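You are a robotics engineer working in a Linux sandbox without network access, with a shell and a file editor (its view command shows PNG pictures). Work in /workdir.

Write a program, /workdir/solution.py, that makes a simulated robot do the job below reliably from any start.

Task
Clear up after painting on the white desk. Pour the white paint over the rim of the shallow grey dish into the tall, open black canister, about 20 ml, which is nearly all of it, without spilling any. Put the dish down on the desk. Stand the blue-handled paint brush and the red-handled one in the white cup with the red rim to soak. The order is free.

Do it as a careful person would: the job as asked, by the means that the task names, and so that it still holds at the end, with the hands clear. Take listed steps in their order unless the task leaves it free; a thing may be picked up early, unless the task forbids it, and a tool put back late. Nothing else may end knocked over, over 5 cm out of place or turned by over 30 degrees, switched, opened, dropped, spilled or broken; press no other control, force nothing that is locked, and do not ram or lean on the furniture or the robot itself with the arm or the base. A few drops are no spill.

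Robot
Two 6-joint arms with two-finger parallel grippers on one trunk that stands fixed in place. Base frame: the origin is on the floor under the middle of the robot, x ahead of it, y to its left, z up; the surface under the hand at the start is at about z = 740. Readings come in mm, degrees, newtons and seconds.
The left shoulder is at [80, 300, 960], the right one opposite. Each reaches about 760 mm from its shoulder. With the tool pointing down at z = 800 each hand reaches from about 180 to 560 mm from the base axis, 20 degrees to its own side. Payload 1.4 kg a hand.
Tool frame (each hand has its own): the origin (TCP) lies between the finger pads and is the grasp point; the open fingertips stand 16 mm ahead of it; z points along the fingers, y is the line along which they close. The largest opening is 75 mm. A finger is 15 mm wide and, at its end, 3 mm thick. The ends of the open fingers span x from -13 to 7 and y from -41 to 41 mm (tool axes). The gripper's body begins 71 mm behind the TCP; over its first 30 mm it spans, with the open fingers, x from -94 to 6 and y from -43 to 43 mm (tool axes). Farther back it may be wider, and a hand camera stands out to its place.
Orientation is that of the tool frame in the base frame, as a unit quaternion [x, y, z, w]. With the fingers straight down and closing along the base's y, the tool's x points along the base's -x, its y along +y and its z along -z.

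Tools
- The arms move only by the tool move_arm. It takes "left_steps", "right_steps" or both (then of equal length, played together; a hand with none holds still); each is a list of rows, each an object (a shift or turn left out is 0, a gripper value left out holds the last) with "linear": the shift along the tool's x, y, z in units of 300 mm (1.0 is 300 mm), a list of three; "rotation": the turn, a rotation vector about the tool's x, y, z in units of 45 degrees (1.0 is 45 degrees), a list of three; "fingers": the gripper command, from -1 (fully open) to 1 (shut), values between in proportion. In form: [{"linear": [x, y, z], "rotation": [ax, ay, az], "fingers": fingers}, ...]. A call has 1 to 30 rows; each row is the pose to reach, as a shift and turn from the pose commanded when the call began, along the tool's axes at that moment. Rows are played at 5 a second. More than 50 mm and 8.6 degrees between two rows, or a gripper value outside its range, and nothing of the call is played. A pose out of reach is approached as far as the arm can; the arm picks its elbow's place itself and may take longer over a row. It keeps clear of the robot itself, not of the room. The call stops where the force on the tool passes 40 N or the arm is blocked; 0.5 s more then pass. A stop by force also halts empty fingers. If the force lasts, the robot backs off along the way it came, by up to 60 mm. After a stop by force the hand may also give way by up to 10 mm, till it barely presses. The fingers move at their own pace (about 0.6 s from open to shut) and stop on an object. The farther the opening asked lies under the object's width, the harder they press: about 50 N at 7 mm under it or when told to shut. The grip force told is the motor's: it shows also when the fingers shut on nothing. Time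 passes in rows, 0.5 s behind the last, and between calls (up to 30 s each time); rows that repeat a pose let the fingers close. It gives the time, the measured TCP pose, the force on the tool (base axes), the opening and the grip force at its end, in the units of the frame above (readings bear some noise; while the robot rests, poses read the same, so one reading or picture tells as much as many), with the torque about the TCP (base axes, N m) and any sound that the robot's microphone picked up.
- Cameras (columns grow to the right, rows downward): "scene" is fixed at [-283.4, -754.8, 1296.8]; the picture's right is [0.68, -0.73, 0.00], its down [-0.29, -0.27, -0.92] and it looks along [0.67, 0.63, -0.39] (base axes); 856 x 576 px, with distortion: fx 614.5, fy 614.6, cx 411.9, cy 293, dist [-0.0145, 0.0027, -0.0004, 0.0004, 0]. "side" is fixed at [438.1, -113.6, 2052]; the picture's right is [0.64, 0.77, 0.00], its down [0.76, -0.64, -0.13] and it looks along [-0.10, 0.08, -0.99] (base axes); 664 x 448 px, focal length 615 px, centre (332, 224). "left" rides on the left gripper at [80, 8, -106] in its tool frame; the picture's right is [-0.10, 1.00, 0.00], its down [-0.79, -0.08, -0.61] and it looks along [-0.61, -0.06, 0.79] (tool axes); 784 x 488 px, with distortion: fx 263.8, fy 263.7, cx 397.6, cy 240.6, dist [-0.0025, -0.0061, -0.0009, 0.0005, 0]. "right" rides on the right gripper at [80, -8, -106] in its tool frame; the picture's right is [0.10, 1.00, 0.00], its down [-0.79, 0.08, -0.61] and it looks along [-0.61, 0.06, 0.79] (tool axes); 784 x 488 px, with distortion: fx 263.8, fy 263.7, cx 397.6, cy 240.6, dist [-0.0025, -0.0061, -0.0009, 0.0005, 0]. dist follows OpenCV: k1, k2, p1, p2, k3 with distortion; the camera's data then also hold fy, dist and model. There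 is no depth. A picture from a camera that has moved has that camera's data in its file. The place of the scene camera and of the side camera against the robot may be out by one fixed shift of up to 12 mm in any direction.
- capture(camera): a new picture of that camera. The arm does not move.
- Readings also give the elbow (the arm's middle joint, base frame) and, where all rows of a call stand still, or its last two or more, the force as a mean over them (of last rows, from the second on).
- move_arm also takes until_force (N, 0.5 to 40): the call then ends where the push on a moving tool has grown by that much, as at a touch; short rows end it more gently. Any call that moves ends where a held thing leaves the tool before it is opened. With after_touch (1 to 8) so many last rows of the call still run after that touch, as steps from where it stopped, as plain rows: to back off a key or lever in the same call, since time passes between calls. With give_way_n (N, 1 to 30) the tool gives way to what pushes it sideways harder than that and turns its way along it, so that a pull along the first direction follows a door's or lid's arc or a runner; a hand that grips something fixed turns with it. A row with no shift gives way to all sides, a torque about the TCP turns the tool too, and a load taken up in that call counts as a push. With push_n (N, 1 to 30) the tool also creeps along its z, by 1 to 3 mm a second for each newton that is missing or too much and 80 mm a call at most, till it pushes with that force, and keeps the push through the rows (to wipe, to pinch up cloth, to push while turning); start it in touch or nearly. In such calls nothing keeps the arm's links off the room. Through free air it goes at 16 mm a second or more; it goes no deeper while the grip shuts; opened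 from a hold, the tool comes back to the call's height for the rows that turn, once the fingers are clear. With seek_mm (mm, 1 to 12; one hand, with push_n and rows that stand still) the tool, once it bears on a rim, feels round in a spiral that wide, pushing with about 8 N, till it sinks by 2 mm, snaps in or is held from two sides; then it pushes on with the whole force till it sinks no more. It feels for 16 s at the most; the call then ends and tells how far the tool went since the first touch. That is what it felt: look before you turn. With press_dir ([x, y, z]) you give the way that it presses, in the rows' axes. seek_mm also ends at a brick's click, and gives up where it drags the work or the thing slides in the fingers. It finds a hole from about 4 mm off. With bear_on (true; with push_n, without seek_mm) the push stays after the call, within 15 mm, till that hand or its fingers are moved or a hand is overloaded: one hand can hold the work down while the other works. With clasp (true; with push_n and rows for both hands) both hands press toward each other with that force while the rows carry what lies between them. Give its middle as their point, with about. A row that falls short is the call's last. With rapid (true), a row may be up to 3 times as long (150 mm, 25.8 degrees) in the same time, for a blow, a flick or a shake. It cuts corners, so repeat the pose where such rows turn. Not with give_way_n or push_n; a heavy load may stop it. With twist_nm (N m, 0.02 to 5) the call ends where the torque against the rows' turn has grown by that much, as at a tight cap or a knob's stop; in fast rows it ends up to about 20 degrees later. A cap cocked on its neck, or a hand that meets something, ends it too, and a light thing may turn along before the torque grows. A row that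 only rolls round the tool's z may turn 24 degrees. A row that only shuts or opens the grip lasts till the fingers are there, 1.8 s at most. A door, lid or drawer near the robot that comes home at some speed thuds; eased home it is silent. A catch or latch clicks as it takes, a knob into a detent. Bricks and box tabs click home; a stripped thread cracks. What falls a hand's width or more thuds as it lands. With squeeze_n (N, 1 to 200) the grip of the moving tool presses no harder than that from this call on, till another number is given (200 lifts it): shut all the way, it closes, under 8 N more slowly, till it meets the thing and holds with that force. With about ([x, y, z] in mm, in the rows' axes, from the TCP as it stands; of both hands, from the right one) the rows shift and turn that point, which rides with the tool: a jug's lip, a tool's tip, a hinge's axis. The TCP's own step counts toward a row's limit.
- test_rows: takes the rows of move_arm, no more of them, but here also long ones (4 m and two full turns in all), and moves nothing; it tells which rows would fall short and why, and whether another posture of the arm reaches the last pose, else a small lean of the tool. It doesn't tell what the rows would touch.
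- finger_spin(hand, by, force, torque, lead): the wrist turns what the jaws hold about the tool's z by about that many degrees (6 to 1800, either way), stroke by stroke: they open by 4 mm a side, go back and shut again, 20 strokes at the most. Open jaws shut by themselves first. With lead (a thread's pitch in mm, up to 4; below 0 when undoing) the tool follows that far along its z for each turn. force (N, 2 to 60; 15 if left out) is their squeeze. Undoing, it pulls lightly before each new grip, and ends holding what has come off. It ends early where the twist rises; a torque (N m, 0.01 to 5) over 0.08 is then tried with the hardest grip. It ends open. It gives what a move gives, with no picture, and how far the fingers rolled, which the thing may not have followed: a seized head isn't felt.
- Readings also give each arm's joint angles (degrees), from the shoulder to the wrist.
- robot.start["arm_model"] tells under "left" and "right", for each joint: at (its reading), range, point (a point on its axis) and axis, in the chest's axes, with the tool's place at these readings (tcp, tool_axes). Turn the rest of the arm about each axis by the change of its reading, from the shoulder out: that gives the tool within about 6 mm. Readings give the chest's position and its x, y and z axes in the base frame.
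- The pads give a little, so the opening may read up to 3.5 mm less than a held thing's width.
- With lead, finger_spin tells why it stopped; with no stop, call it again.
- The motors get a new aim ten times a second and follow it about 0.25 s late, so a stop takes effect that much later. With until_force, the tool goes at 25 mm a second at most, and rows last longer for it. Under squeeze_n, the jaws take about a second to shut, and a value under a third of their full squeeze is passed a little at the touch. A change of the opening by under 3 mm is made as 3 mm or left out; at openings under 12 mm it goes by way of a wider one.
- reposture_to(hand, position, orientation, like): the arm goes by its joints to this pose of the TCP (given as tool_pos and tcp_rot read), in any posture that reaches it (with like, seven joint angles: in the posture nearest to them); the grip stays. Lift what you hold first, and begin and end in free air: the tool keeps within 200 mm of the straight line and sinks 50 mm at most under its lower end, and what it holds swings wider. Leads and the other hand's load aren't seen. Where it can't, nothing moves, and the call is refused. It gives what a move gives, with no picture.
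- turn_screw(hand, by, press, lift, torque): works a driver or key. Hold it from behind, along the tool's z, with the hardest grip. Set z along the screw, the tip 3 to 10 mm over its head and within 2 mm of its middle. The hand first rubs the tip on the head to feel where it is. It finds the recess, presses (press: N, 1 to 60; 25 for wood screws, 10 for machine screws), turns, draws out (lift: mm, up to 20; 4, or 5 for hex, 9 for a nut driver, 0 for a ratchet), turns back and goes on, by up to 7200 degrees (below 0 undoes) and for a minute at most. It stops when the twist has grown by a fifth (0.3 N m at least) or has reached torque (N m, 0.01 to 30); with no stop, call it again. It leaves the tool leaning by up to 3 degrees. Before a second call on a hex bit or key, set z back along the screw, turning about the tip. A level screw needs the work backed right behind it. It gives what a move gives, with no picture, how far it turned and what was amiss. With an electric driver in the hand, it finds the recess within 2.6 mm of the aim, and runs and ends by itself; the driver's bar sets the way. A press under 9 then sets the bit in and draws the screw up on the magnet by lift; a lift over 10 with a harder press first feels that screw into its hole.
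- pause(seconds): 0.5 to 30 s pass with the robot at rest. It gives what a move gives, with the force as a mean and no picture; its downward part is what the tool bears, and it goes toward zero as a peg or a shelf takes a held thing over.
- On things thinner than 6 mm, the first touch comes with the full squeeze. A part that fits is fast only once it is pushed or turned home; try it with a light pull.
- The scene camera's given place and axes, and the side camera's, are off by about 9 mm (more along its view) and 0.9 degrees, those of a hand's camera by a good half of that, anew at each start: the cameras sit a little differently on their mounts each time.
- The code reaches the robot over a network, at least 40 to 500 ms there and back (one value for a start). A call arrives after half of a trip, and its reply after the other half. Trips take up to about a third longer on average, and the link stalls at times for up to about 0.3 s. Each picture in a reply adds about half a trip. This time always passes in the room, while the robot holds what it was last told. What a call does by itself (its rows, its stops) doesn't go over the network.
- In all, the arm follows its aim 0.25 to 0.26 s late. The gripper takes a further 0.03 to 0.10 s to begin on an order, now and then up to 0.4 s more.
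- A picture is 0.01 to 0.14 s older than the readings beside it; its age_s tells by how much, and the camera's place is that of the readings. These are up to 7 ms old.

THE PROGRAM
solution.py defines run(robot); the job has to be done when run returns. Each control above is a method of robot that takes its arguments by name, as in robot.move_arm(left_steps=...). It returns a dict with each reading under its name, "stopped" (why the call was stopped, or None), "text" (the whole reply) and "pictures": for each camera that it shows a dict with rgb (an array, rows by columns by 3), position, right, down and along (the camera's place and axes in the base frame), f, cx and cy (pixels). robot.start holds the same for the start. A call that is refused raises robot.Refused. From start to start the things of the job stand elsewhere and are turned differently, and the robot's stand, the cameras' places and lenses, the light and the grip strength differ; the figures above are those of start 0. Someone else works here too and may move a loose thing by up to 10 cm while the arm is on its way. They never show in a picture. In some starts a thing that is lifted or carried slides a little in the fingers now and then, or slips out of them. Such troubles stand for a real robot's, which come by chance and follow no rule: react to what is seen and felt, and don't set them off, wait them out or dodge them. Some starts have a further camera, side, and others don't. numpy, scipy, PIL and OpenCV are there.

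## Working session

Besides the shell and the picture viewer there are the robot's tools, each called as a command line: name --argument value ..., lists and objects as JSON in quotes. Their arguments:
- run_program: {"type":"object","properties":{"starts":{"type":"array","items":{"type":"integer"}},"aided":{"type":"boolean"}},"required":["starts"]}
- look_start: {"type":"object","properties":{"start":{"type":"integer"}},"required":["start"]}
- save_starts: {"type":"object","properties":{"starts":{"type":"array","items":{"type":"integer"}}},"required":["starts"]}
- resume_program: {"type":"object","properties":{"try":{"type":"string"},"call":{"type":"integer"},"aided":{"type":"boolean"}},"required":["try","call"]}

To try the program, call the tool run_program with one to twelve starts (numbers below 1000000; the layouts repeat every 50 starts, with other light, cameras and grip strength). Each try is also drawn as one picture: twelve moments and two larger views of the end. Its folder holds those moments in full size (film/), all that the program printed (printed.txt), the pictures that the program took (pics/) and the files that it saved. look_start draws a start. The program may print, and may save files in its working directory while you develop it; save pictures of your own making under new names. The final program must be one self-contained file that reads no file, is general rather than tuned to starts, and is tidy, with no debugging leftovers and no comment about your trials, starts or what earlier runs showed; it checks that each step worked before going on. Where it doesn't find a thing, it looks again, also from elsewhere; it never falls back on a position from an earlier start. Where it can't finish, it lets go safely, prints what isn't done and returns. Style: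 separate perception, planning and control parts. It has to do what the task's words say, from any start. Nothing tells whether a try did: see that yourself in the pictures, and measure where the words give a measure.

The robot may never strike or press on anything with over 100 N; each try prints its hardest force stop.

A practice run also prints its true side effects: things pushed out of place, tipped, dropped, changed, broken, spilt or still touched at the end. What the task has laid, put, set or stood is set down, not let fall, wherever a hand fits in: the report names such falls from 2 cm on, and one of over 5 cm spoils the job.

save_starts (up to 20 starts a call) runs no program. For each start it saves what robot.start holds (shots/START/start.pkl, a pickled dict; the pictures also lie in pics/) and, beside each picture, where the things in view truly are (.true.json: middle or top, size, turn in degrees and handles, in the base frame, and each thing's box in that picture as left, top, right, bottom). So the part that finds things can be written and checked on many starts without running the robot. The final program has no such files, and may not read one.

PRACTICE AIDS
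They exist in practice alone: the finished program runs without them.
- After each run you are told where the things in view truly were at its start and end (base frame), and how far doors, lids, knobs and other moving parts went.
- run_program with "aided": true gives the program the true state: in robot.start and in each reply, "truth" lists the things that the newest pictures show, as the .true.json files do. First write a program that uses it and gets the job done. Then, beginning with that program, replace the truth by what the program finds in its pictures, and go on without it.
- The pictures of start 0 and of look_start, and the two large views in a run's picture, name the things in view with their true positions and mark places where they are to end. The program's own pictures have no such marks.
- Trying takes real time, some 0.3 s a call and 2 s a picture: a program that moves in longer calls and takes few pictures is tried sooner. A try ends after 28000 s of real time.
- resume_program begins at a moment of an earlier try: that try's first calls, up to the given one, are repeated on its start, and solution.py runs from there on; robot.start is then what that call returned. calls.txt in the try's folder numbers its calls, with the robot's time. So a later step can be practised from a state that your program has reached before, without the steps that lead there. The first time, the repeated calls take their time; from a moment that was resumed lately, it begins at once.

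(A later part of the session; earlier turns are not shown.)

```bash
cd /workdir; python3 - <<'E'
import pickle, json, numpy as np, glob, os
for i in range(40):
    T={}
    names=[]
    for c in ['scene','side','left','right']:
        f=f'shots/{i}/pics/000_{c}.true.json'
        if not os.path.exists(f): continue
        d=json.load(open(f))['things']
        for t in d:
            key=(t['name'],tuple(t.get('centre',t.get('top'))))
            T[key]=t
    s=pickle.load(open(f'shots/{i}/start.pkl','rb'))
    print(i, list(s['pictures']), s['left_tool_pos'], s['right_tool_pos'], s['chest position'])
    for (n,c),t in T.items():
        if n in('mixing dish','canister','paint brush','rinsing cup','canister lid','white hobby desk'):
            print('   ',n,c,t.get('size'),t.get('yaw'), t.get('tilt'))
    print('    others:',[(n,[int(x) for x in c]) for (n,c),t in T.items() if n not in('mixing dish','canister','paint brush','rinsing cup','canister lid','white hobby desk')]) if i<8 else None
E
```

```text
0 ['scene', 'right', 'left', 'side'] [393.6, 301.1, 891.7] [396.8, -302.8, 884.2] [0.0, -0.1, 960.1]
    mixing dish (469.0, 10.0, 748.0) [100.0, 98.0, 17.0] 83.0 0
    canister (492.0, 192.0, 820.0) [90.0, 90.0, 160.0] -5.0 0
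    white hobby desk (460.0, 0.0, 740.0) [280.0, 1100.0] -180.0 None
    paint brush (401.0, -219.0, 743.0) [7.0, 8.0, 178.0] 180.0 89
    rinsing cup (605.0, -23.0, 783.0) [76.0, 74.0, 85.0] -111.0 0
    paint brush (481.0, -239.0, 743.0) [7.0, 8.0, 178.0] -180.0 89
    canister lid (380.0, 270.0, 751.0) [100.0, 100.0, 22.0] -180.0 0
    others: [('paper sheet', [400, 458, 862]), ('shoe box lid', [454, 474, 861]), ('bag clip', [537, -390, 749]), ('shoe box', [454, 474, 799]), ('bag clip jaw', [535, -402, 749]), ('soda bottle', [495, -515, 852]), ('lid', [495, -515, 959]), ('glue cap', [606, -150, 928]), ('paper note', [614, -337, 741])]
1 ['scene', 'right', 'left', 'side'] [396.5, 302.6, 885.3] [396.7, -301.5, 884.4] [-0.1, -0.0, 960.1]
    mixing dish (420.0, 16.0, 748.0) [100.0, 98.0, 17.0] 114.0 0
    canister (604.0, 228.0, 820.0) [90.0, 90.0, 160.0] -55.0 0
    white hobby desk (510.0, 0.0, 740.0) [280.0, 1100.0] -180.0 None
    paint brush (451.0, -219.0, 743.0) [7.0, 8.0, 178.0] 180.0 89
    rinsing cup (590.0, 90.0, 783.0) [76.0, 74.0, 85.0] -23.0 0
    paint brush (531.0, -239.0, 743.0) [7.0, 8.0, 178.0] -180.0 89
    canister lid (430.0, 270.0, 751.0) [100.0, 100.0, 22.0] -180.0 0
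    others: [('paper sheet', [450, 458, 862]), ('shoe box lid', [504, 474, 861]), ('shoe box', [504, 474, 799]), ('bag clip', [587, -390, 749]), ('bag clip jaw', [585, -402, 749]), ('soda bottle', [545, -515, 852]), ('lid', [545, -515, 959]), ('glue cap', [656, -150, 928]), ('paper note', [664, -337, 741])]
2 ['scene', 'right', 'left', 'side'] [396.6, 302.6, 885.1] [397.8, -300.0, 885.0] [-0.1, 0.1, 960.2]
    mixing dish (446.0, 36.0, 748.0) [100.0, 98.0, 17.0] 157.0 0
    canister (640.0, 215.0, 820.0) [90.0, 90.0, 160.0] -43.0 0
    white hobby desk (510.0, 0.0, 740.0) [280.0, 1100.0] -180.0 None
    paint brush (451.0, -219.0, 743.0) [7.0, 8.0, 178.0] 180.0 89
    rinsing cup (574.0, -48.0, 783.0) [76.0, 74.0, 85.0] -74.0 0
    paint brush (531.0, -239.0, 743.0) [7.0, 8.0, 178.0] -180.0 89
    canister lid (430.0, 270.0, 751.0) [100.0, 100.0, 22.0] -180.0 0
    others: [('paper sheet', [450, 458, 862]), ('shoe box lid', [504, 474, 861]), ('shoe box', [504, 474, 799]), ('bag clip', [587, -390, 749]), ('bag clip jaw', [585, -402, 749]), ('soda bottle', [545, -515, 852]), ('lid', [545, -515, 959]), ('glue cap', [656, -150, 928]), ('paper note', [664, -337, 741])]
3 ['scene', 'right', 'left', 'side'] [396.0, 300.7, 885.2] [394.0, -301.4, 884.0] [0.1, -0.1, 960.2]
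    mixing dish (499.0, 45.0, 748.0) [100.0, 98.0, 17.0] -108.0 0
    canister (603.0, 209.0, 820.0) [90.0, 90.0, 160.0] 128.0 0
    white hobby desk (510.0, 0.0, 740.0) [280.0, 1100.0] -180.0 None
    paint brush (451.0, -219.0, 743.0) [7.0, 8.0, 178.0] 180.0 89
    rinsing cup (627.0, 25.0, 783.0) [76.0, 74.0, 85.0] -69.0 0
    paint brush (531.0, -239.0, 743.0) [7.0, 8.0, 178.0] -180.0 89
    canister lid (430.0, 270.0, 751.0) [100.0, 100.0, 22.0] -180.0 0
    others: [('paper sheet', [450, 458, 862]), ('shoe box lid', [504, 474, 861]), ('shoe box', [504, 474, 799]), ('bag clip', [587, -390, 749]), ('bag clip jaw', [585, -402, 749]), ('soda bottle', [545, -515, 852]), ('lid', [545, -515, 959]), ('glue cap', [656, -150, 928]), ('paper note', [664, -337, 741])]
4 ['scene', 'right', 'left', 'side'] [398.5, 298.6, 887.9] [400.0, -301.8, 885.6] [-0.0, -0.0, 959.9]
    mixing dish (373.0, -11.0, 748.0) [100.0, 98.0, 17.0] 152.0 0
    canister (566.0, 136.0, 820.0) [90.0, 90.0, 160.0] 11.0 0
    white hobby desk (460.0, -50.0, 740.0) [280.0, 1100.0] -180.0 None
    paint brush (401.0, -269.0, 743.0) [7.0, 8.0, 178.0] 180.0 89
    rinsing cup (511.0, -29.0, 783.0) [76.0, 74.0, 85.0] -42.0 0
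    paint brush (481.0, -289.0, 743.0) [7.0, 8.0, 178.0] -180.0 89
    canister lid (380.0, 220.0, 751.0) [100.0, 100.0, 22.0] -180.0 0
    others: [('paper sheet', [404, 411, 862]), ('shoe box lid', [454, 424, 861]), ('shoe box', [454, 424, 799]), ('glue cap', [606, -200, 928]), ('bag clip', [537, -440, 749]), ('glue bottle', [606, -200, 826]), ('bag clip jaw', [535, -452, 749]), ('paper note', [614, -387, 741]), ('soda bottle', [495, -565, 852])]
5 ['scene', 'right', 'left', 'side'] [398.0, 301.0, 885.3] [397.2, -302.5, 884.5] [-0.0, 0.0, 960.0]
    mixing dish (489.0, 53.0, 748.0) [100.0, 98.0, 17.0] 64.0 0
    canister (700.0, 185.0, 820.0) [90.0, 90.0, 160.0] -158.0 0
    white hobby desk (560.0, 0.0, 740.0) [280.0, 1100.0] -180.0 None
    paint brush (501.0, -219.0, 743.0) [7.0, 8.0, 178.0] 180.0 89
    rinsing cup (627.0, -4.0, 783.0) [76.0, 74.0, 85.0] -88.0 0
    paint brush (581.0, -239.0, 743.0) [7.0, 8.0, 178.0] -180.0 89
    canister lid (480.0, 270.0, 751.0) [100.0, 100.0, 22.0] -180.0 0
    others: [('paper sheet', [500, 458, 862]), ('shoe box lid', [554, 474, 861]), ('shoe box', [554, 474, 799]), ('bag clip', [637, -390, 749]), ('bag clip jaw', [635, -402, 749]), ('soda bottle', [595, -515, 852]), ('lid', [595, -515, 959]), ('glue cap', [706, -150, 928]), ('paper note', [714, -337, 741])]
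6 ['scene', 'right', 'left', 'side'] [397.1, 300.9, 885.1] [396.9, -302.2, 884.4] [0.1, 0.0, 960.2]
    mixing dish (594.0, -43.0, 748.0) [100.0, 98.0, 17.0] -6.0 0
    canister (675.0, 173.0, 820.0) [90.0, 90.0, 160.0] 139.0 0
    white hobby desk (560.0, -50.0, 740.0) [280.0, 1100.0] -180.0 None
    paint brush (501.0, -269.0, 743.0) [7.0, 8.0, 178.0] 180.0 89
    rinsing cup (706.0, -32.0, 783.0) [76.0, 74.0, 85.0] 100.0 0
    paint brush (581.0, -289.0, 743.0) [7.0, 8.0, 178.0] -180.0 89
    canister lid (480.0, 220.0, 751.0) [100.0, 100.0, 22.0] -180.0 0
    others: [('paper sheet', [500, 408, 862]), ('shoe box lid', [554, 424, 861]), ('shoe box', [554, 424, 799]), ('bag clip', [637, -440, 749]), ('bag clip jaw', [635, -452, 749]), ('glue cap', [706, -200, 928]), ('glue bottle', [706, -200, 826]), ('soda bottle', [595, -565, 852]), ('lid', [595, -565, 959])]
7 ['scene', 'right', 'left', 'side'] [397.3, 299.7, 886.7] [398.4, -301.9, 885.4] [0.1, 0.0, 959.8]
    mixing dish (382.0, -102.0, 748.0) [100.0, 98.0, 17.0] 15.0 0
    canister (509.0, 188.0, 820.0) [90.0, 90.0, 160.0] -97.0 0
    white hobby desk (460.0, -50.0, 740.0) [280.0, 1100.0] -180.0 None
    paint brush (401.0, -269.0, 743.0) [7.0, 8.0, 178.0] 180.0 89
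    rinsing cup (527.0, -2.0, 783.0) [76.0, 74.0, 85.0] 65.0 0
    paint brush (481.0, -289.0, 743.0) [7.0, 8.0, 178.0] -180.0 89
    canister lid (380.0, 220.0, 751.0) [100.0, 100.0, 22.0] -180.0 0
    others: [('paper sheet', [400, 408, 862]), ('shoe box lid', [454, 424, 861]), ('shoe box', [454, 424, 799]), ('glue cap', [606, -200, 928]), ('bag clip', [537, -440, 749]), ('glue bottle', [606, -200, 826]), ('bag clip jaw', [535, -452, 749]), ('paper note', [614, -387, 741]), ('soda bottle', [495, -565, 852])]
8 ['scene', 'right', 'left', 'side'] [397.8, 300.3, 885.3] [399.7, -300.3, 884.9] [0.0, 0.2, 960.1]
    mixing dish (489.0, 18.0, 748.0) [100.0, 98.0, 17.0] -27.0 0
    canister (654.0, 222.0, 820.0) [90.0, 90.0, 160.0] -162.0 0
    white hobby desk (510.0, 0.0, 740.0) [280.0, 1100.0] -180.0 None
    paint brush (451.0, -219.0, 743.0) [7.0, 8.0, 178.0] 180.0 89
    rinsing cup (623.0, 60.0, 783.0) [76.0, 74.0, 85.0] -21.0 0
    paint brush (531.0, -239.0, 743.0) [7.0, 8.0, 178.0] -180.0 89
    canister lid (430.0, 270.0, 751.0) [100.0, 100.0, 22.0] -180.0 0
9 ['scene', 'right', 'left', 'side'] [397.1, 300.3, 884.7] [396.9, -300.8, 884.3] [-0.1, -0.0, 960.0]
    mixing dish (464.0, -3.0, 748.0) [100.0, 98.0, 17.0] -78.0 0
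    canister (631.0, 210.0, 820.0) [90.0, 90.0, 160.0] 145.0 0
    white hobby desk (560.0, 0.0, 740.0) [280.0, 1100.0] -180.0 None
    paint brush (501.0, -219.0, 743.0) [7.0, 8.0, 178.0] 180.0 89
    rinsing cup (681.0, -53.0, 783.0) [76.0, 74.0, 85.0] -94.0 0
    paint brush (581.0, -239.0, 743.0) [7.0, 8.0, 178.0] -180.0 89
    canister lid (480.0, 270.0, 751.0) [100.0, 100.0, 22.0] -180.0 0
10 ['scene', 'right', 'left', 'side'] [396.8, 300.3, 886.3] [397.7, -300.0, 885.5] [-0.1, -0.0, 960.0]
    mixing dish (407.0, 19.0, 748.0) [100.0, 98.0, 17.0] 155.0 0
    canister (581.0, 245.0, 820.0) [90.0, 90.0, 160.0] -161.0 0
    white hobby desk (510.0, 50.0, 740.0) [280.0, 1100.0] -180.0 None
    paint brush (451.0, -169.0, 743.0) [7.0, 8.0, 178.0] 180.0 89
    rinsing cup (592.0, 121.0, 783.0) [76.0, 74.0, 85.0] 142.0 0
    paint brush (531.0, -189.0, 743.0) [7.0, 8.0, 178.0] -180.0 89
    canister lid (430.0, 320.0, 751.0) [100.0, 100.0, 22.0] -180.0 0
11 ['scene', 'right', 'left', 'side'] [398.2, 300.2, 885.1] [398.6, -297.6, 884.3] [-0.1, 0.1, 959.9]
    mixing dish (465.0, 150.0, 748.0) [100.0, 98.0, 17.0] -148.0 0
    canister (642.0, 270.0, 820.0) [90.0, 90.0, 160.0] -51.0 0
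    white hobby desk (510.0, 50.0, 740.0) [280.0, 1100.0] -180.0 None
    paint brush (451.0, -169.0, 743.0) [7.0, 8.0, 178.0] 180.0 89
    rinsing cup (608.0, 29.0, 783.0) [76.0, 74.0, 85.0] -8.0 0
    paint brush (531.0, -189.0, 743.0) [7.0, 8.0, 178.0] -180.0 89
    canister lid (430.0, 320.0, 751.0) [100.0, 100.0, 22.0] -180.0 0
12 ['scene', 'right', 'left', 'side'] [396.9, 300.0, 885.4] [396.6, -297.7, 884.0] [-0.0, 0.1, 960.0]
    mixing dish (491.0, 10.0, 748.0) [100.0, 98.0, 17.0] 93.0 0
    canister (545.0, 193.0, 820.0) [90.0, 90.0, 160.0] 94.0 0
    white hobby desk (510.0, -50.0, 740.0) [280.0, 1100.0] -180.0 None
    paint brush (451.0, -269.0, 743.0) [7.0, 8.0, 178.0] 180.0 89
    rinsing cup (612.0, 59.0, 783.0) [76.0, 74.0, 85.0] 78.0 0
    paint brush (531.0, -289.0, 743.0) [7.0, 8.0, 178.0] -180.0 89
    canister lid (430.0, 220.0, 751.0) [100.0, 100.0, 22.0] -180.0 0
13 ['scene', 'right', 'left', 'side'] [398.6, 299.2, 884.3] [396.9, -297.7, 884.0] [-0.0, -0.0, 960.1]
    mixing dish (531.0, -38.0, 748.0) [100.0, 98.0, 17.0] -105.0 0
    canister (558.0, 150.0, 820.0) [90.0, 90.0, 160.0] -110.0 0
    white hobby desk (510.0, 0.0, 740.0) [280.0, 1100.0] -180.0 None
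    paint brush (451.0, -219.0, 743.0) [7.0, 8.0, 178.0] 180.0 89
    rinsing cup (651.0, 13.0, 783.0) [76.0, 74.0, 85.0] 106.0 0
    paint brush (531.0, -239.0, 743.0) [7.0, 8.0, 178.0] -180.0 89
    canister lid (430.0, 270.0, 751.0) [100.0, 100.0, 22.0] -180.0 0
14 ['scene', 'right', 'left', 'side'] [396.9, 302.0, 885.8] [397.8, -299.2, 884.4] [0.0, -0.0, 960.3]
    mixing dish (536.0, -30.0, 748.0) [100.0, 98.0, 17.0] 1.0 0
    canister (603.0, 160.0, 820.0) [90.0, 90.0, 160.0] -19.0 0
    white hobby desk (510.0, 0.0, 740.0) [280.0, 1100.0] -180.0 None
    paint brush (451.0, -219.0, 743.0) [7.0, 8.0, 178.0] 180.0 89
    rinsing cup (651.0, -48.0, 783.0) [76.0, 74.0, 85.0] 3.0 0
    paint brush (531.0, -239.0, 743.0) [7.0, 8.0, 178.0] -180.0 89
    canister lid (430.0, 270.0, 751.0) [100.0, 100.0, 22.0] -180.0 0
15 ['scene', 'right', 'left', 'side'] [398.8, 299.9, 886.6] [398.0, -300.1, 885.4] [-0.1, -0.1, 960.1]
    mixing dish (462.0, 140.0, 748.0) [100.0, 98.0, 17.0] -5.0 0
    canister (627.0, 264.0, 820.0) [90.0, 90.0, 160.0] 31.0 0
    white hobby desk (510.0, 50.0, 740.0) [280.0, 1100.0] -180.0 None
    paint brush (451.0, -169.0, 743.0) [7.0, 8.0, 178.0] 180.0 89
    rinsing cup (583.0, 30.0, 783.0) [76.0, 74.0, 85.0] -104.0 0
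    paint brush (531.0, -189.0, 743.0) [7.0, 8.0, 178.0] -180.0 89
    canister lid (430.0, 320.0, 751.0) [100.0, 100.0, 22.0] -180.0 0
16 ['scene', 'right', 'left', 'side'] [399.1, 299.1, 885.0] [398.0, -300.8, 884.4] [0.1, -0.2, 960.3]
    mixing dish (447.0, 102.0, 748.0) [100.0, 98.0, 17.0] 123.0 0
    canister (644.0, 240.0, 820.0) [90.0, 90.0, 160.0] -126.0 0
    white hobby desk (510.0, 50.0, 740.0) [280.0, 1100.0] -180.0 None
    paint brush (451.0, -169.0, 743.0) [7.0, 8.0, 178.0] 180.0 89
    rinsing cup (597.0, 104.0, 783.0) [76.0, 74.0, 85.0] 163.0 0
    paint brush (531.0, -189.0, 743.0) [7.0, 8.0, 178.0] -180.0 89
    canister lid (430.0, 320.0, 751.0) [100.0, 100.0, 22.0] -180.0 0
17 ['scene', 'right', 'left', 'side'] [394.6, 301.6, 888.6] [398.4, -302.9, 884.5] [-0.1, 0.0, 960.0]
    mixing dish (490.0, 104.0, 748.0) [100.0, 98.0, 17.0] -16.0 0
    canister (550.0, 230.0, 820.0) [90.0, 90.0, 160.0] 180.0 0
    white hobby desk (510.0, 0.0, 740.0) [280.0, 1100.0] -180.0 None
    paint brush (451.0, -219.0, 743.0) [7.0, 8.0, 178.0] 180.0 89
    rinsing cup (623.0, 91.0, 783.0) [76.0, 74.0, 85.0] 165.0 0
    paint brush (531.0, -239.0, 743.0) [7.0, 8.0, 178.0] -180.0 89
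    canister lid (430.0, 270.0, 751.0) [100.0, 100.0, 22.0] -180.0 0
18 ['scene', 'right', 'left', 'side'] [397.7, 302.7, 884.9] [395.6, -303.2, 884.3] [-0.2, 0.0, 960.0]
    mixing dish (409.0, 105.0, 748.0) [100.0, 98.0, 17.0] -23.0 0
    canister (656.0, 166.0, 820.0) [90.0, 90.0, 160.0] -174.0 0
    white hobby desk (510.0, 0.0, 740.0) [280.0, 1100.0] -180.0 None
    paint brush (451.0, -219.0, 743.0) [7.0, 8.0, 178.0] 180.0 89
    rinsing cup (606.0, -32.0, 783.0) [76.0, 74.0, 85.0] -158.0 0
    paint brush (531.0, -239.0, 743.0) [7.0, 8.0, 178.0] -180.0 89
    canister lid (430.0, 270.0, 751.0) [100.0, 100.0, 22.0] -180.0 0
19 ['scene', 'right', 'left', 'side'] [393.5, 299.7, 893.4] [396.2, -297.7, 884.1] [-0.0, 0.1, 960.2]
    mixing dish (476.0, -5.0, 748.0) [100.0, 98.0, 17.0] -81.0 0
    canister (637.0, 219.0, 820.0) [90.0, 90.0, 160.0] -63.0 0
    white hobby desk (510.0, 0.0, 740.0) [280.0, 1100.0] -180.0 None
    paint brush (451.0, -219.0, 743.0) [7.0, 8.0, 178.0] 180.0 89
    rinsing cup (607.0, 69.0, 783.0) [76.0, 74.0, 85.0] -109.0 0
    paint brush (531.0, -239.0, 743.0) [7.0, 8.0, 178.0] -180.0 89
    canister lid (430.0, 270.0, 751.0) [100.0, 100.0, 22.0] -180.0 0
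20 ['scene', 'right', 'left', 'side'] [393.8, 299.6, 891.7] [396.2, -303.2, 884.4] [0.0, -0.1, 959.8]
    mixing dish (452.0, -100.0, 748.0) [100.0, 98.0, 17.0] 106.0 0
    canister (649.0, 105.0, 820.0) [90.0, 90.0, 160.0] 141.0 0
    white hobby desk (510.0, -50.0, 740.0) [280.0, 1100.0] -180.0 None
    paint brush (451.0, -269.0, 743.0) [7.0, 8.0, 178.0] 180.0 89
    rinsing cup (586.0, -59.0, 783.0) [76.0, 74.0, 85.0] -59.0 0
    paint brush (531.0, -289.0, 743.0) [7.0, 8.0, 178.0] -180.0 89
    canister lid (430.0, 220.0, 751.0) [100.0, 100.0, 22.0] -180.0 0
21 ['scene', 'right', 'left', 'side'] [397.1, 296.9, 885.4] [397.5, -302.8, 884.6] [0.1, -0.1, 959.9]
    mixing dish (575.0, 42.0, 748.0) [100.0, 98.0, 17.0] 22.0 0
    canister (695.0, 197.0, 820.0) [90.0, 90.0, 160.0] -114.0 0
    white hobby desk (560.0, 0.0, 740.0) [280.0, 1100.0] -180.0 None
    paint brush (501.0, -219.0, 743.0) [7.0, 8.0, 178.0] 180.0 89
    rinsing cup (705.0, 55.0, 783.0) [76.0, 74.0, 85.0] 163.0 0
    paint brush (581.0, -239.0, 743.0) [7.0, 8.0, 178.0] -180.0 89
    canister lid (480.0, 270.0, 751.0) [100.0, 100.0, 22.0] -180.0 0
22 ['scene', 'right', 'left', 'side'] [397.5, 303.3, 885.3] [397.1, -302.9, 884.3] [0.1, 0.2, 959.9]
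    mixing dish (428.0, 55.0, 748.0) [100.0, 98.0, 17.0] -166.0 0
    canister (568.0, 37.0, 820.0) [90.0, 90.0, 160.0] 104.0 0
    white hobby desk (510.0, -50.0, 740.0) [280.0, 1100.0] -180.0 None
    paint brush (451.0, -269.0, 743.0) [7.0, 8.0, 178.0] 180.0 89
    rinsing cup (601.0, -107.0, 783.0) [76.0, 74.0, 85.0] 99.0 0
    paint brush (531.0, -289.0, 743.0) [7.0, 8.0, 178.0] -180.0 89
    canister lid (430.0, 220.0, 751.0) [100.0, 100.0, 22.0] -180.0 0
23 ['scene', 'right', 'left', 'side'] [397.6, 299.9, 886.5] [397.2, -300.2, 885.4] [-0.0, -0.0, 960.0]
    mixing dish (465.0, 138.0, 748.0) [100.0, 98.0, 17.0] 177.0 0
    canister (596.0, 220.0, 820.0) [90.0, 90.0, 160.0] 125.0 0
    white hobby desk (510.0, 0.0, 740.0) [280.0, 1100.0] -180.0 None
    paint brush (451.0, -219.0, 743.0) [7.0, 8.0, 178.0] 180.0 89
    rinsing cup (655.0, -23.0, 783.0) [76.0, 74.0, 85.0] -147.0 0
    paint brush (531.0, -239.0, 743.0) [7.0, 8.0, 178.0] -180.0 89
    canister lid (430.0, 270.0, 751.0) [100.0, 100.0, 22.0] -180.0 0
24 ['scene', 'right', 'left', 'side'] [396.0, 300.2, 885.0] [395.5, -299.7, 884.4] [-0.2, 0.2, 960.0]
    mixing dish (416.0, 145.0, 748.0) [100.0, 98.0, 17.0] -92.0 0
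    canister (606.0, 199.0, 820.0) [90.0, 90.0, 160.0] 151.0 0
    white hobby desk (510.0, 0.0, 740.0) [280.0, 1100.0] -180.0 None
    paint brush (451.0, -219.0, 743.0) [7.0, 8.0, 178.0] 180.0 89
    rinsing cup (595.0, 14.0, 783.0) [76.0, 74.0, 85.0] 107.0 0
    paint brush (531.0, -239.0, 743.0) [7.0, 8.0, 178.0] -180.0 89
    canister lid (430.0, 270.0, 751.0) [100.0, 100.0, 22.0] -180.0 0
25 ['scene', 'right', 'left', 'side'] [397.6, 299.8, 886.4] [398.3, -298.4, 884.6] [-0.0, -0.1, 959.9]
    mixing dish (432.0, -33.0, 748.0) [100.0, 98.0, 17.0] -2.0 0
    canister (536.0, 157.0, 820.0) [90.0, 90.0, 160.0] -168.0 0
    white hobby desk (460.0, -50.0, 740.0) [280.0, 1100.0] -180.0 None
    paint brush (401.0, -269.0, 743.0) [7.0, 8.0, 178.0] 180.0 89
    rinsing cup (580.0, -72.0, 783.0) [76.0, 74.0, 85.0] 86.0 0
    paint brush (481.0, -289.0, 743.0) [7.0, 8.0, 178.0] -180.0 89
    canister lid (380.0, 220.0, 751.0) [100.0, 100.0, 22.0] -180.0 0
26 ['scene', 'right', 'left', 'side'] [397.9, 300.3, 884.8] [396.2, -300.2, 884.7] [-0.1, 0.2, 959.9]
    mixing dish (433.0, -29.0, 748.0) [100.0, 98.0, 17.0] 125.0 0
    canister (557.0, 143.0, 820.0) [90.0, 90.0, 160.0] -22.0 0
    white hobby desk (460.0, -50.0, 740.0) [280.0, 1100.0] -180.0 None
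    paint brush (401.0, -269.0, 743.0) [7.0, 8.0, 178.0] 180.0 89
    rinsing cup (584.0, -82.0, 783.0) [76.0, 74.0, 85.0] -159.0 0
    paint brush (481.0, -289.0, 743.0) [7.0, 8.0, 178.0] -180.0 89
    canister lid (380.0, 220.0, 751.0) [100.0, 100.0, 22.0] -180.0 0
27 ['scene', 'right', 'left', 'side'] [394.2, 302.7, 888.8] [396.9, -299.3, 884.6] [-0.0, 0.0, 959.9]
    mixing dish (399.0, -78.0, 748.0) [100.0, 98.0, 17.0] 2.0 0
    canister (581.0, 176.0, 820.0) [90.0, 90.0, 160.0] -9.0 0
    white hobby desk (510.0, -50.0, 740.0) [280.0, 1100.0] -180.0 None
    paint brush (451.0, -269.0, 743.0) [7.0, 8.0, 178.0] 180.0 89
    rinsing cup (541.0, 48.0, 783.0) [76.0, 74.0, 85.0] -31.0 0
    paint brush (531.0, -289.0, 743.0) [7.0, 8.0, 178.0] -180.0 89
    canister lid (430.0, 220.0, 751.0) [100.0, 100.0, 22.0] -180.0 0
28 ['scene', 'right', 'left', 'side'] [396.9, 297.3, 885.2] [397.2, -300.1, 884.4] [0.1, 0.0, 960.0]
    mixing dish (461.0, -36.0, 748.0) [100.0, 98.0, 17.0] 107.0 0
    canister (601.0, 148.0, 820.0) [90.0, 90.0, 160.0] 11.0 0
    white hobby desk (560.0, -50.0, 740.0) [280.0, 1100.0] -180.0 None
    paint brush (501.0, -269.0, 743.0) [7.0, 8.0, 178.0] 180.0 89
    rinsing cup (652.0, 7.0, 783.0) [76.0, 74.0, 85.0] 60.0 0
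    paint brush (581.0, -289.0, 743.0) [7.0, 8.0, 178.0] -180.0 89
    canister lid (480.0, 220.0, 751.0) [100.0, 100.0, 22.0] -180.0 0
29 ['scene', 'right', 'left', 'side'] [399.0, 297.1, 885.3] [397.5, -302.5, 884.7] [-0.0, 0.2, 960.0]
    mixing dish (491.0, 38.0, 748.0) [100.0, 98.0, 17.0] -99.0 0
    canister (670.0, 238.0, 820.0) [90.0, 90.0, 160.0] -176.0 0
    white hobby desk (560.0, 0.0, 740.0) [280.0, 1100.0] -180.0 None
    paint brush (501.0, -219.0, 743.0) [7.0, 8.0, 178.0] 180.0 89
    rinsing cup (676.0, 128.0, 783.0) [76.0, 74.0, 85.0] -1.0 0
    paint brush (581.0, -239.0, 743.0) [7.0, 8.0, 178.0] -180.0 89
    canister lid (480.0, 270.0, 751.0) [100.0, 100.0, 22.0] -180.0 0
30 ['scene', 'right', 'left', 'side'] [392.6, 301.0, 889.5] [397.4, -301.4, 884.3] [0.2, -0.0, 960.0]
    mixing dish (421.0, 164.0, 748.0) [100.0, 98.0, 17.0] 151.0 0
    canister (636.0, 248.0, 820.0) [90.0, 90.0, 160.0] -45.0 0
    white hobby desk (510.0, 50.0, 740.0) [280.0, 1100.0] -180.0 None
    paint brush (451.0, -169.0, 743.0) [7.0, 8.0, 178.0] 180.0 89
    rinsing cup (617.0, 120.0, 783.0) [76.0, 74.0, 85.0] 61.0 0
    paint brush (531.0, -189.0, 743.0) [7.0, 8.0, 178.0] -180.0 89
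    canister lid (430.0, 320.0, 751.0) [100.0, 100.0, 22.0] -180.0 0
31 ['scene', 'right', 'left', 'side'] [397.8, 299.5, 886.7] [399.6, -299.8, 885.5] [0.2, 0.1, 960.0]
    mixing dish (483.0, 72.0, 748.0) [100.0, 98.0, 17.0] -42.0 0
    canister (578.0, 247.0, 820.0) [90.0, 90.0, 160.0] 65.0 0
    white hobby desk (510.0, 50.0, 740.0) [280.0, 1100.0] -180.0 None
    paint brush (451.0, -169.0, 743.0) [7.0, 8.0, 178.0] 180.0 89
    rinsing cup (618.0, 35.0, 783.0) [76.0, 74.0, 85.0] 163.0 0
    paint brush (531.0, -189.0, 743.0) [7.0, 8.0, 178.0] -180.0 89
    canister lid (430.0, 320.0, 751.0) [100.0, 100.0, 22.0] -180.0 0
32 ['scene', 'right', 'left', 'side'] [399.6, 300.1, 885.9] [398.3, -301.0, 885.1] [-0.0, -0.1, 960.2]
    mixing dish (501.0, 32.0, 748.0) [100.0, 98.0, 17.0] 14.0 0
    canister (608.0, 240.0, 820.0) [90.0, 90.0, 160.0] 94.0 0
    white hobby desk (510.0, 0.0, 740.0) [280.0, 1100.0] -180.0 None
    paint brush (451.0, -219.0, 743.0) [7.0, 8.0, 178.0] 180.0 89
    rinsing cup (622.0, 88.0, 783.0) [76.0, 74.0, 85.0] 82.0 0
    paint brush (531.0, -239.0, 743.0) [7.0, 8.0, 178.0] -180.0 89
    canister lid (430.0, 270.0, 751.0) [100.0, 100.0, 22.0] -180.0 0
33 ['scene', 'right', 'left', 'side'] [397.3, 297.3, 884.9] [397.0, -299.8, 884.4] [-0.1, 0.1, 960.0]
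    mixing dish (478.0, -25.0, 748.0) [100.0, 98.0, 17.0] 178.0 0
    canister (500.0, 180.0, 820.0) [90.0, 90.0, 160.0] 180.0 0
    white hobby desk (460.0, -50.0, 740.0) [280.0, 1100.0] -180.0 None
    paint brush (401.0, -269.0, 743.0) [7.0, 8.0, 178.0] 180.0 89
    rinsing cup (607.0, 75.0, 783.0) [76.0, 74.0, 85.0] 70.0 0
    paint brush (481.0, -289.0, 743.0) [7.0, 8.0, 178.0] -180.0 89
    canister lid (380.0, 220.0, 751.0) [100.0, 100.0, 22.0] -180.0 0
34 ['scene', 'right', 'left', 'side'] [397.3, 302.7, 885.1] [398.8, -300.8, 884.8] [-0.1, -0.1, 959.9]
    mixing dish (543.0, -27.0, 748.0) [100.0, 98.0, 17.0] 88.0 0
    canister (662.0, 157.0, 820.0) [90.0, 90.0, 160.0] -26.0 0
    white hobby desk (560.0, 0.0, 740.0) [280.0, 1100.0] -180.0 None
    paint brush (501.0, -219.0, 743.0) [7.0, 8.0, 178.0] 180.0 89
    rinsing cup (663.0, -45.0, 783.0) [76.0, 74.0, 85.0] -152.0 0
    paint brush (581.0, -239.0, 743.0) [7.0, 8.0, 178.0] -180.0 89
    canister lid (480.0, 270.0, 751.0) [100.0, 100.0, 22.0] -180.0 0
35 ['scene', 'right', 'left', 'side'] [397.0, 301.9, 885.2] [396.4, -301.1, 884.7] [0.0, 0.0, 959.8]
    mixing dish (522.0, 44.0, 748.0) [100.0, 98.0, 17.0] -143.0 0
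    canister (605.0, 197.0, 820.0) [90.0, 90.0, 160.0] -163.0 0
    white hobby desk (510.0, 50.0, 740.0) [280.0, 1100.0] -180.0 None
    paint brush (451.0, -169.0, 743.0) [7.0, 8.0, 178.0] 180.0 89
    rinsing cup (660.0, 82.0, 783.0) [76.0, 74.0, 85.0] -87.0 0
    paint brush (531.0, -189.0, 743.0) [7.0, 8.0, 178.0] -180.0 89
    canister lid (430.0, 320.0, 751.0) [100.0, 100.0, 22.0] -180.0 0
36 ['scene', 'right', 'left', 'side'] [394.1, 300.8, 890.0] [398.0, -300.1, 885.7] [0.0, -0.0, 960.2]
    mixing dish (436.0, 84.0, 748.0) [100.0, 98.0, 17.0] -123.0 0
    canister (636.0, 213.0, 820.0) [90.0, 90.0, 160.0] -56.0 0
    white hobby desk (510.0, 50.0, 740.0) [280.0, 1100.0] -180.0 None
    paint brush (451.0, -169.0, 743.0) [7.0, 8.0, 178.0] 180.0 89
    rinsing cup (575.0, 92.0, 783.0) [76.0, 74.0, 85.0] -96.0 0
    paint brush (531.0, -189.0, 743.0) [7.0, 8.0, 178.0] -180.0 89
    canister lid (430.0, 320.0, 751.0) [100.0, 100.0, 22.0] -180.0 0
37 ['scene', 'right', 'left', 'side'] [397.6, 299.2, 885.4] [396.1, -302.1, 884.5] [0.0, 0.0, 960.0]
    mixing dish (515.0, 23.0, 748.0) [100.0, 98.0, 17.0] 91.0 0
    canister (604.0, 156.0, 820.0) [90.0, 90.0, 160.0] 136.0 0
    white hobby desk (510.0, 0.0, 740.0) [280.0, 1100.0] -180.0 None
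    paint brush (451.0, -219.0, 743.0) [7.0, 8.0, 178.0] 180.0 89
    rinsing cup (634.0, -5.0, 783.0) [76.0, 74.0, 85.0] -150.0 0
    paint brush (531.0, -239.0, 743.0) [7.0, 8.0, 178.0] -180.0 89
    canister lid (430.0, 270.0, 751.0) [100.0, 100.0, 22.0] -180.0 0
38 ['scene', 'right', 'left', 'side'] [397.4, 300.6, 884.8] [394.2, -300.6, 884.6] [0.2, -0.1, 960.2]
    mixing dish (525.0, 60.0, 748.0) [100.0, 98.0, 17.0] 177.0 0
    canister (680.0, 286.0, 820.0) [90.0, 90.0, 160.0] 173.0 0
    white hobby desk (560.0, 50.0, 740.0) [280.0, 1100.0] -180.0 None
    paint brush (501.0, -169.0, 743.0) [7.0, 8.0, 178.0] 180.0 89
    rinsing cup (656.0, 94.0, 783.0) [76.0, 74.0, 85.0] 165.0 0
    paint brush (581.0, -189.0, 743.0) [7.0, 8.0, 178.0] -180.0 89
    canister lid (480.0, 320.0, 751.0) [100.0, 100.0, 22.0] -180.0 0
39 ['scene', 'right', 'left', 'side'] [397.3, 301.6, 884.3] [398.0, -297.2, 884.3] [-0.0, 0.0, 960.1]
    mixing dish (595.0, 91.0, 748.0) [100.0, 98.0, 17.0] -96.0 0
    canister (680.0, 212.0, 820.0) [90.0, 90.0, 160.0] -86.0 0
    white hobby desk (560.0, 0.0, 740.0) [280.0, 1100.0] -180.0 None
    paint brush (501.0, -219.0, 743.0) [7.0, 8.0, 178.0] 180.0 89
    rinsing cup (662.0, -38.0, 783.0) [76.0, 74.0, 85.0] 96.0 0
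    paint brush (581.0, -239.0, 743.0) [7.0, 8.0, 178.0] -180.0 89
    canister lid (480.0, 270.0, 751.0) [100.0, 100.0, 22.0] -180.0 0
```

```bash
cd /workdir; mkdir -p dev view; cat > dev/truth.py <<'E'
import json, os, pickle
def truth(i):
    T={}
    for c in ['scene','side','left','right']:
        f=f'/workdir/shots/{i}/pics/000_{c}.true.json'
        if not os.path.exists(f): continue
        for t in json.load(open(f))['things']:
            T[(t['name'],tuple(t.get('centre',t.get('top'))))]=t
    out={}
    for (n,c),t in T.items(): out.setdefault(n,[]).append(t)
    return out
def start(i): return pickle.load(open(f'/workdir/shots/{i}/start.pkl','rb'))
E
python3 - <<'E'
import sys; sys.path.insert(0,'dev')
from truth import *
import numpy as np, matplotlib
E
python3 - <<'E'
import sys; sys.path.insert(0,'dev')
from truth import *
import numpy as np, cv2
rows=[]
for i in range(50):
    T=truth(i); s=start(i)
    d=T['white hobby desk'][0]['top']
    g=lambda n: np.array(T[n][0]['centre'][:2])
    D,C,U=g('mixing dish'),g('canister'),g('rinsing cup')
    rows.append(np.r_[D,C,U,d[:2],np.linalg.norm(D-C),np.linalg.norm(D-U),np.linalg.norm(C-U)])
    if i>=40 or 'side' not in s['pictures']: print(i,list(s['pictures']),D,C,U,d)
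r=np.array(rows); np.set_printoptions(suppress=True,linewidth=150,precision=0)
print(r.min(0)); print(r.max(0))
rel=r[:,:6]-np.tile(r[:,6:8],3); print(rel.min(0),rel.max(0))
for i in range(0,50,5):
    s=start(i); print(i,[(k,p['rgb'].shape,p['f'],p['position'].round()) for k,p in s['pictures'].items()])
ims=[cv2.resize(start(i)['pictures']['scene']['rgb'],(600,400),interpolation=cv2.INTER_AREA) for i in range(1,10)]
cv2.imwrite('view/a.png',np.vstack([np.hstack(ims[k:k+3]) for k in (0,3,6)])[:,:,::-1])
E
```

```text
40 ['scene', 'right', 'left', 'side'] [558.  34.] [534. 159.] [734.  46.] [610.0, 0.0, 740.0]
41 ['scene', 'right', 'left', 'side'] [377.  34.] [509. 104.] [550. -50.] [460.0, -50.0, 740.0]
42 ['scene', 'right', 'left', 'side'] [582. -41.] [683. 222.] [634.  90.] [560.0, 0.0, 740.0]
43 ['scene', 'right', 'left', 'side'] [389.  60.] [542. 159.] [541.  31.] [460.0, 0.0, 740.0]
44 ['scene', 'right', 'left', 'side'] [392.  49.] [552. 129.] [523. -35.] [460.0, 0.0, 740.0]
45 ['scene', 'right', 'left', 'side'] [519.   6.] [593. 177.] [634. -11.] [510.0, 0.0, 740.0]
46 ['scene', 'right', 'left', 'side'] [359.  84.] [600. 138.] [574. -14.] [460.0, -50.0, 740.0]
47 ['scene', 'right', 'left', 'side'] [458. -53.] [638. 232.] [599.  -6.] [510.0, 0.0, 740.0]
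48 ['scene', 'right', 'left', 'side'] [423.  78.] [583. 158.] [533. -91.] [510.0, -50.0, 740.0]
49 ['scene', 'right', 'left', 'side'] [536.  11.] [705. 112.] [704. -75.] [560.0, -50.0, 740.0]
[ 359. -102.  492.   37.  511. -107.  460.  -50.  127.  113.  110.]
[595. 164. 705. 286. 734. 128. 610.  50. 337. 249. 271.]
[-111.  -53.  -76.   87.   23.  -57.] [ 35. 145. 146. 243. 150. 128.]
0 [('scene', (576, 856, 3), 614.5, array([-283., -755., 1297.])), ('right', (488, 784, 3), 263.8, array([ 318., -310.,  991.])), ('left', (488, 784, 3), 263.8, array([315., 309., 999.])), ('side', (448, 664, 3), 615.4, array([ 438., -114., 2052.]))]
5 [('scene', (576, 856, 3), 784.3, array([ 617.,  992., 1361.])), ('right', (488, 784, 3), 263.8, array([ 317., -311.,  991.])), ('left', (488, 784, 3), 263.8, array([318., 309., 991.])), ('side', (448, 664, 3), 615.4, array([ 163.,  -69., 2003.]))]
10 [('scene', (576, 856, 3), 784.3, array([1031.,  824., 1412.])), ('right', (488, 784, 3), 263.8, array([ 318., -307.,  992.])), ('left', (488, 784, 3), 263.8, array([318., 308., 993.])), ('side', (448, 664, 3), 615.4, array([ 772.,  285., 1983.]))]
15 [('scene', (576, 856, 3), 784.3, array([ -52., 1346., 1271.])), ('right', (488, 784, 3), 263.8, array([ 317., -308.,  992.])), ('left', (488, 784, 3), 263.8, array([318., 308., 992.])), ('side', (448, 664, 3), 615.4, array([ 677.,  -89., 2026.]))]
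20 [('scene', (576, 856, 3), 784.3, array([ 699.,  936., 1306.])), ('right', (488, 784, 3), 263.8, array([ 317., -309.,  991.])), ('left', (488, 784, 3), 263.8, array([316., 308., 999.])), ('side', (448, 664, 3), 615.4, array([ 469.,  323., 1989.]))]
25 [('scene', (576, 856, 3), 784.3, array([ 815.,  894., 1251.])), ('right', (488, 784, 3), 263.8, array([ 318., -306.,  991.])), ('left', (488, 784, 3), 263.8, array([318., 307., 992.])), ('side', (448, 664, 3), 581.8, array([ 409.,  120., 2050.]))]
30 [('scene', (576, 856, 3), 784.3, array([1040.,  904., 1214.])), ('right', (488, 784, 3), 263.8, array([ 319., -309.,  991.])), ('left', (488, 784, 3), 263.8, array([316., 309., 998.])), ('side', (448, 664, 3), 615.4, array([ 831.,  -70., 1981.]))]
35 [('scene', (576, 856, 3), 784.3, array([ 495., 1089., 1220.])), ('right', (488, 784, 3), 263.8, array([ 317., -310.,  991.])), ('left', (488, 784, 3), 263.8, array([317., 309., 992.])), ('side', (448, 664, 3), 615.4, array([ 702.,  -86., 2020.]))]
40 [('scene', (576, 856, 3), 784.3, array([ 826., 1009., 1194.])), ('right', (488, 784, 3), 263.8, array([ 318., -311.,  991.])), ('left', (488, 784, 3), 263.8, array([317., 310., 992.])), ('side', (448, 664, 3), 615.4, array([ 234.,  133., 2014.]))]
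45 [('scene', (576, 856, 3), 784.3, array([1040.,  785., 1396.])), ('right', (488, 784, 3), 263.8, array([ 318., -308.,  990.])), ('left', (488, 784, 3), 263.8, array([319., 310., 991.])), ('side', (448, 664, 3), 615.4, array([ 773.,  -92., 2005.]))]Traceback (most recent call last):
  File "<stdin>", line 3, in <module>
ModuleNotFoundError: No module named 'matplotlib'
```

View /workdir/view/a.png

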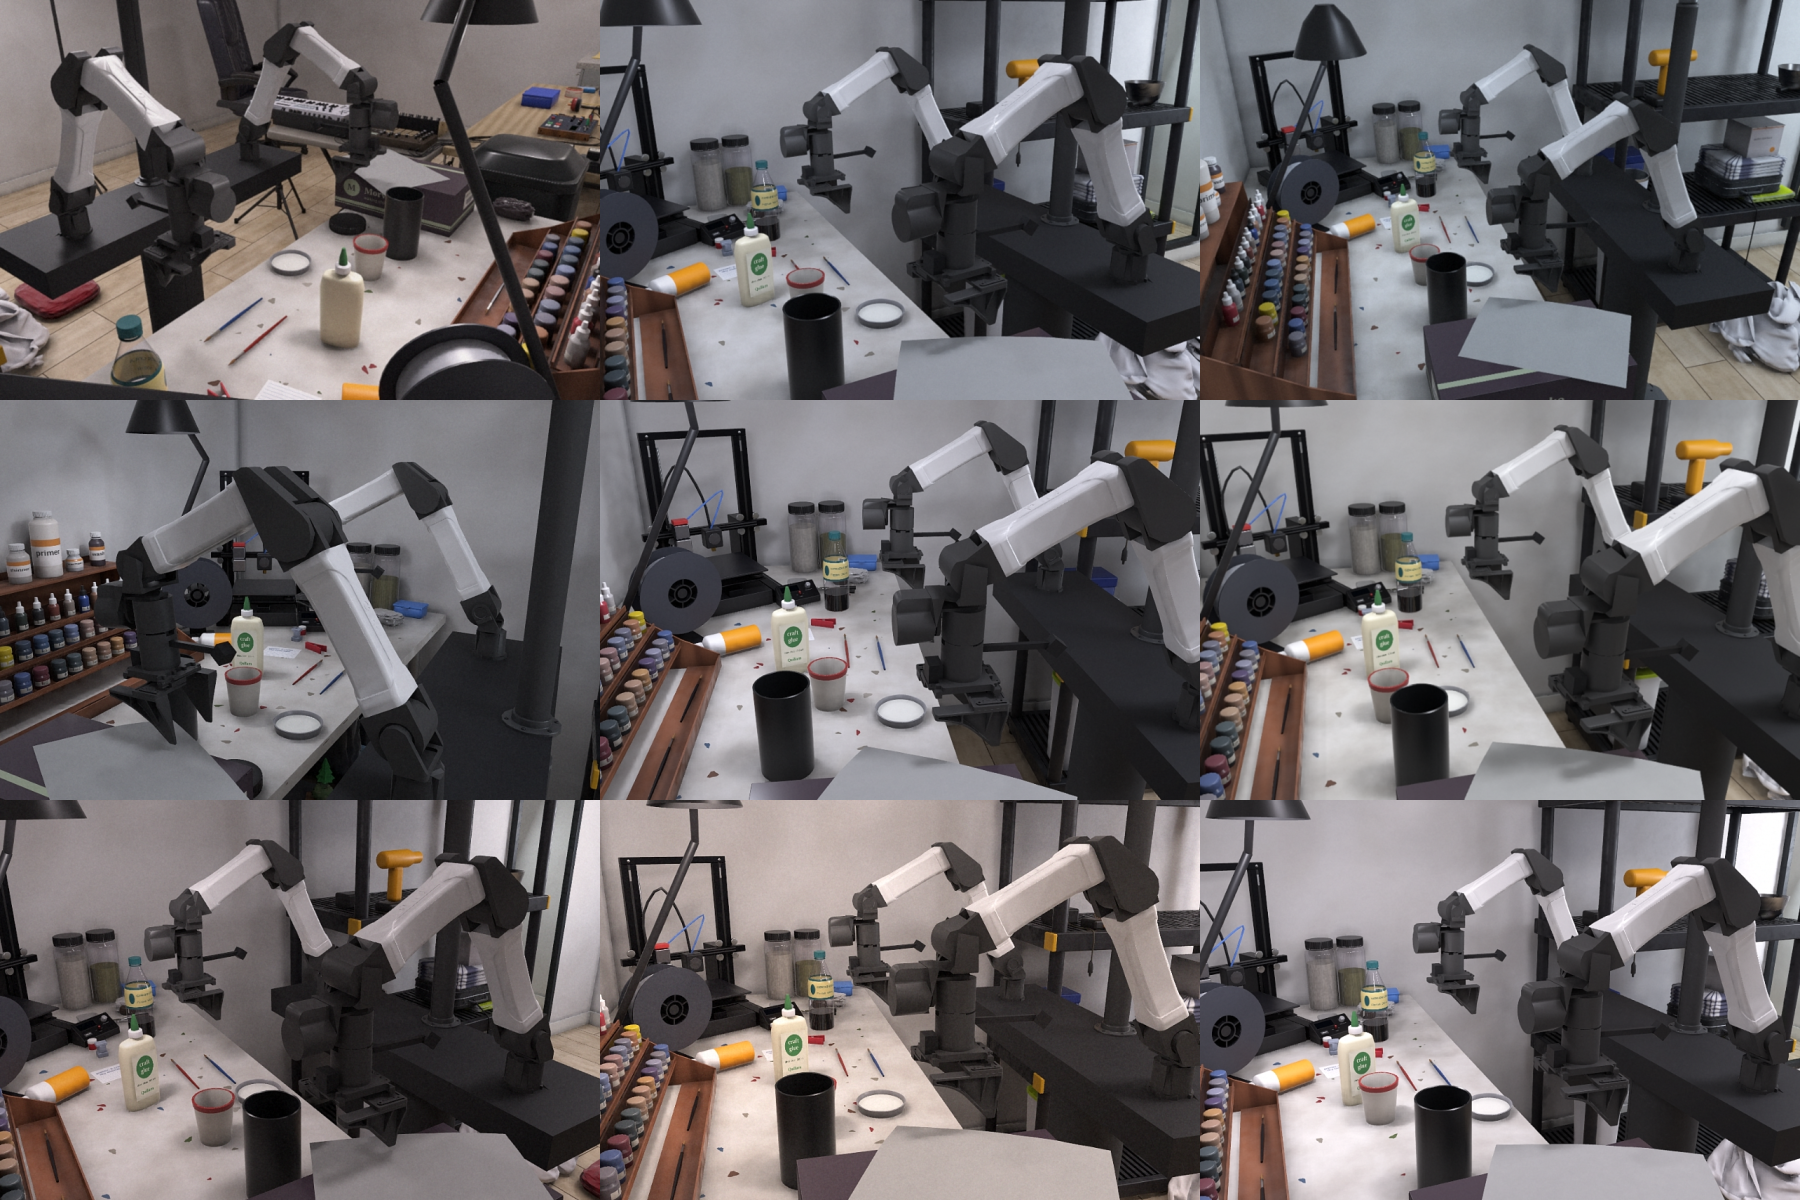

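```bash
cd /workdir; python3 - <<'E'
import sys; sys.path.insert(0,'dev')
from truth import *
import numpy as np, cv2
ims=[start(i)['pictures']['side']['rgb'] for i in range(1,10)]
cv2.imwrite('view/a.png',np.vstack([np.hstack(ims[k:k+3]) for k in (0,3,6)])[:,:,::-1])
ims=[np.hstack([start(i)['pictures'][c]['rgb'] for c in ('right','left')]) for i in range(1,4)]
cv2.imwrite('view/b.png',np.vstack(ims)[:,:,::-1])
im=start(4)['pictures']['scene']['rgb']
cv2.imwrite('view/c.png',cv2.resize(im[200:576,100:600],None,fx=3,fy=3,interpolation=cv2.INTER_CUBIC)[:,:,::-1])
E
```

```text
(no output)
```

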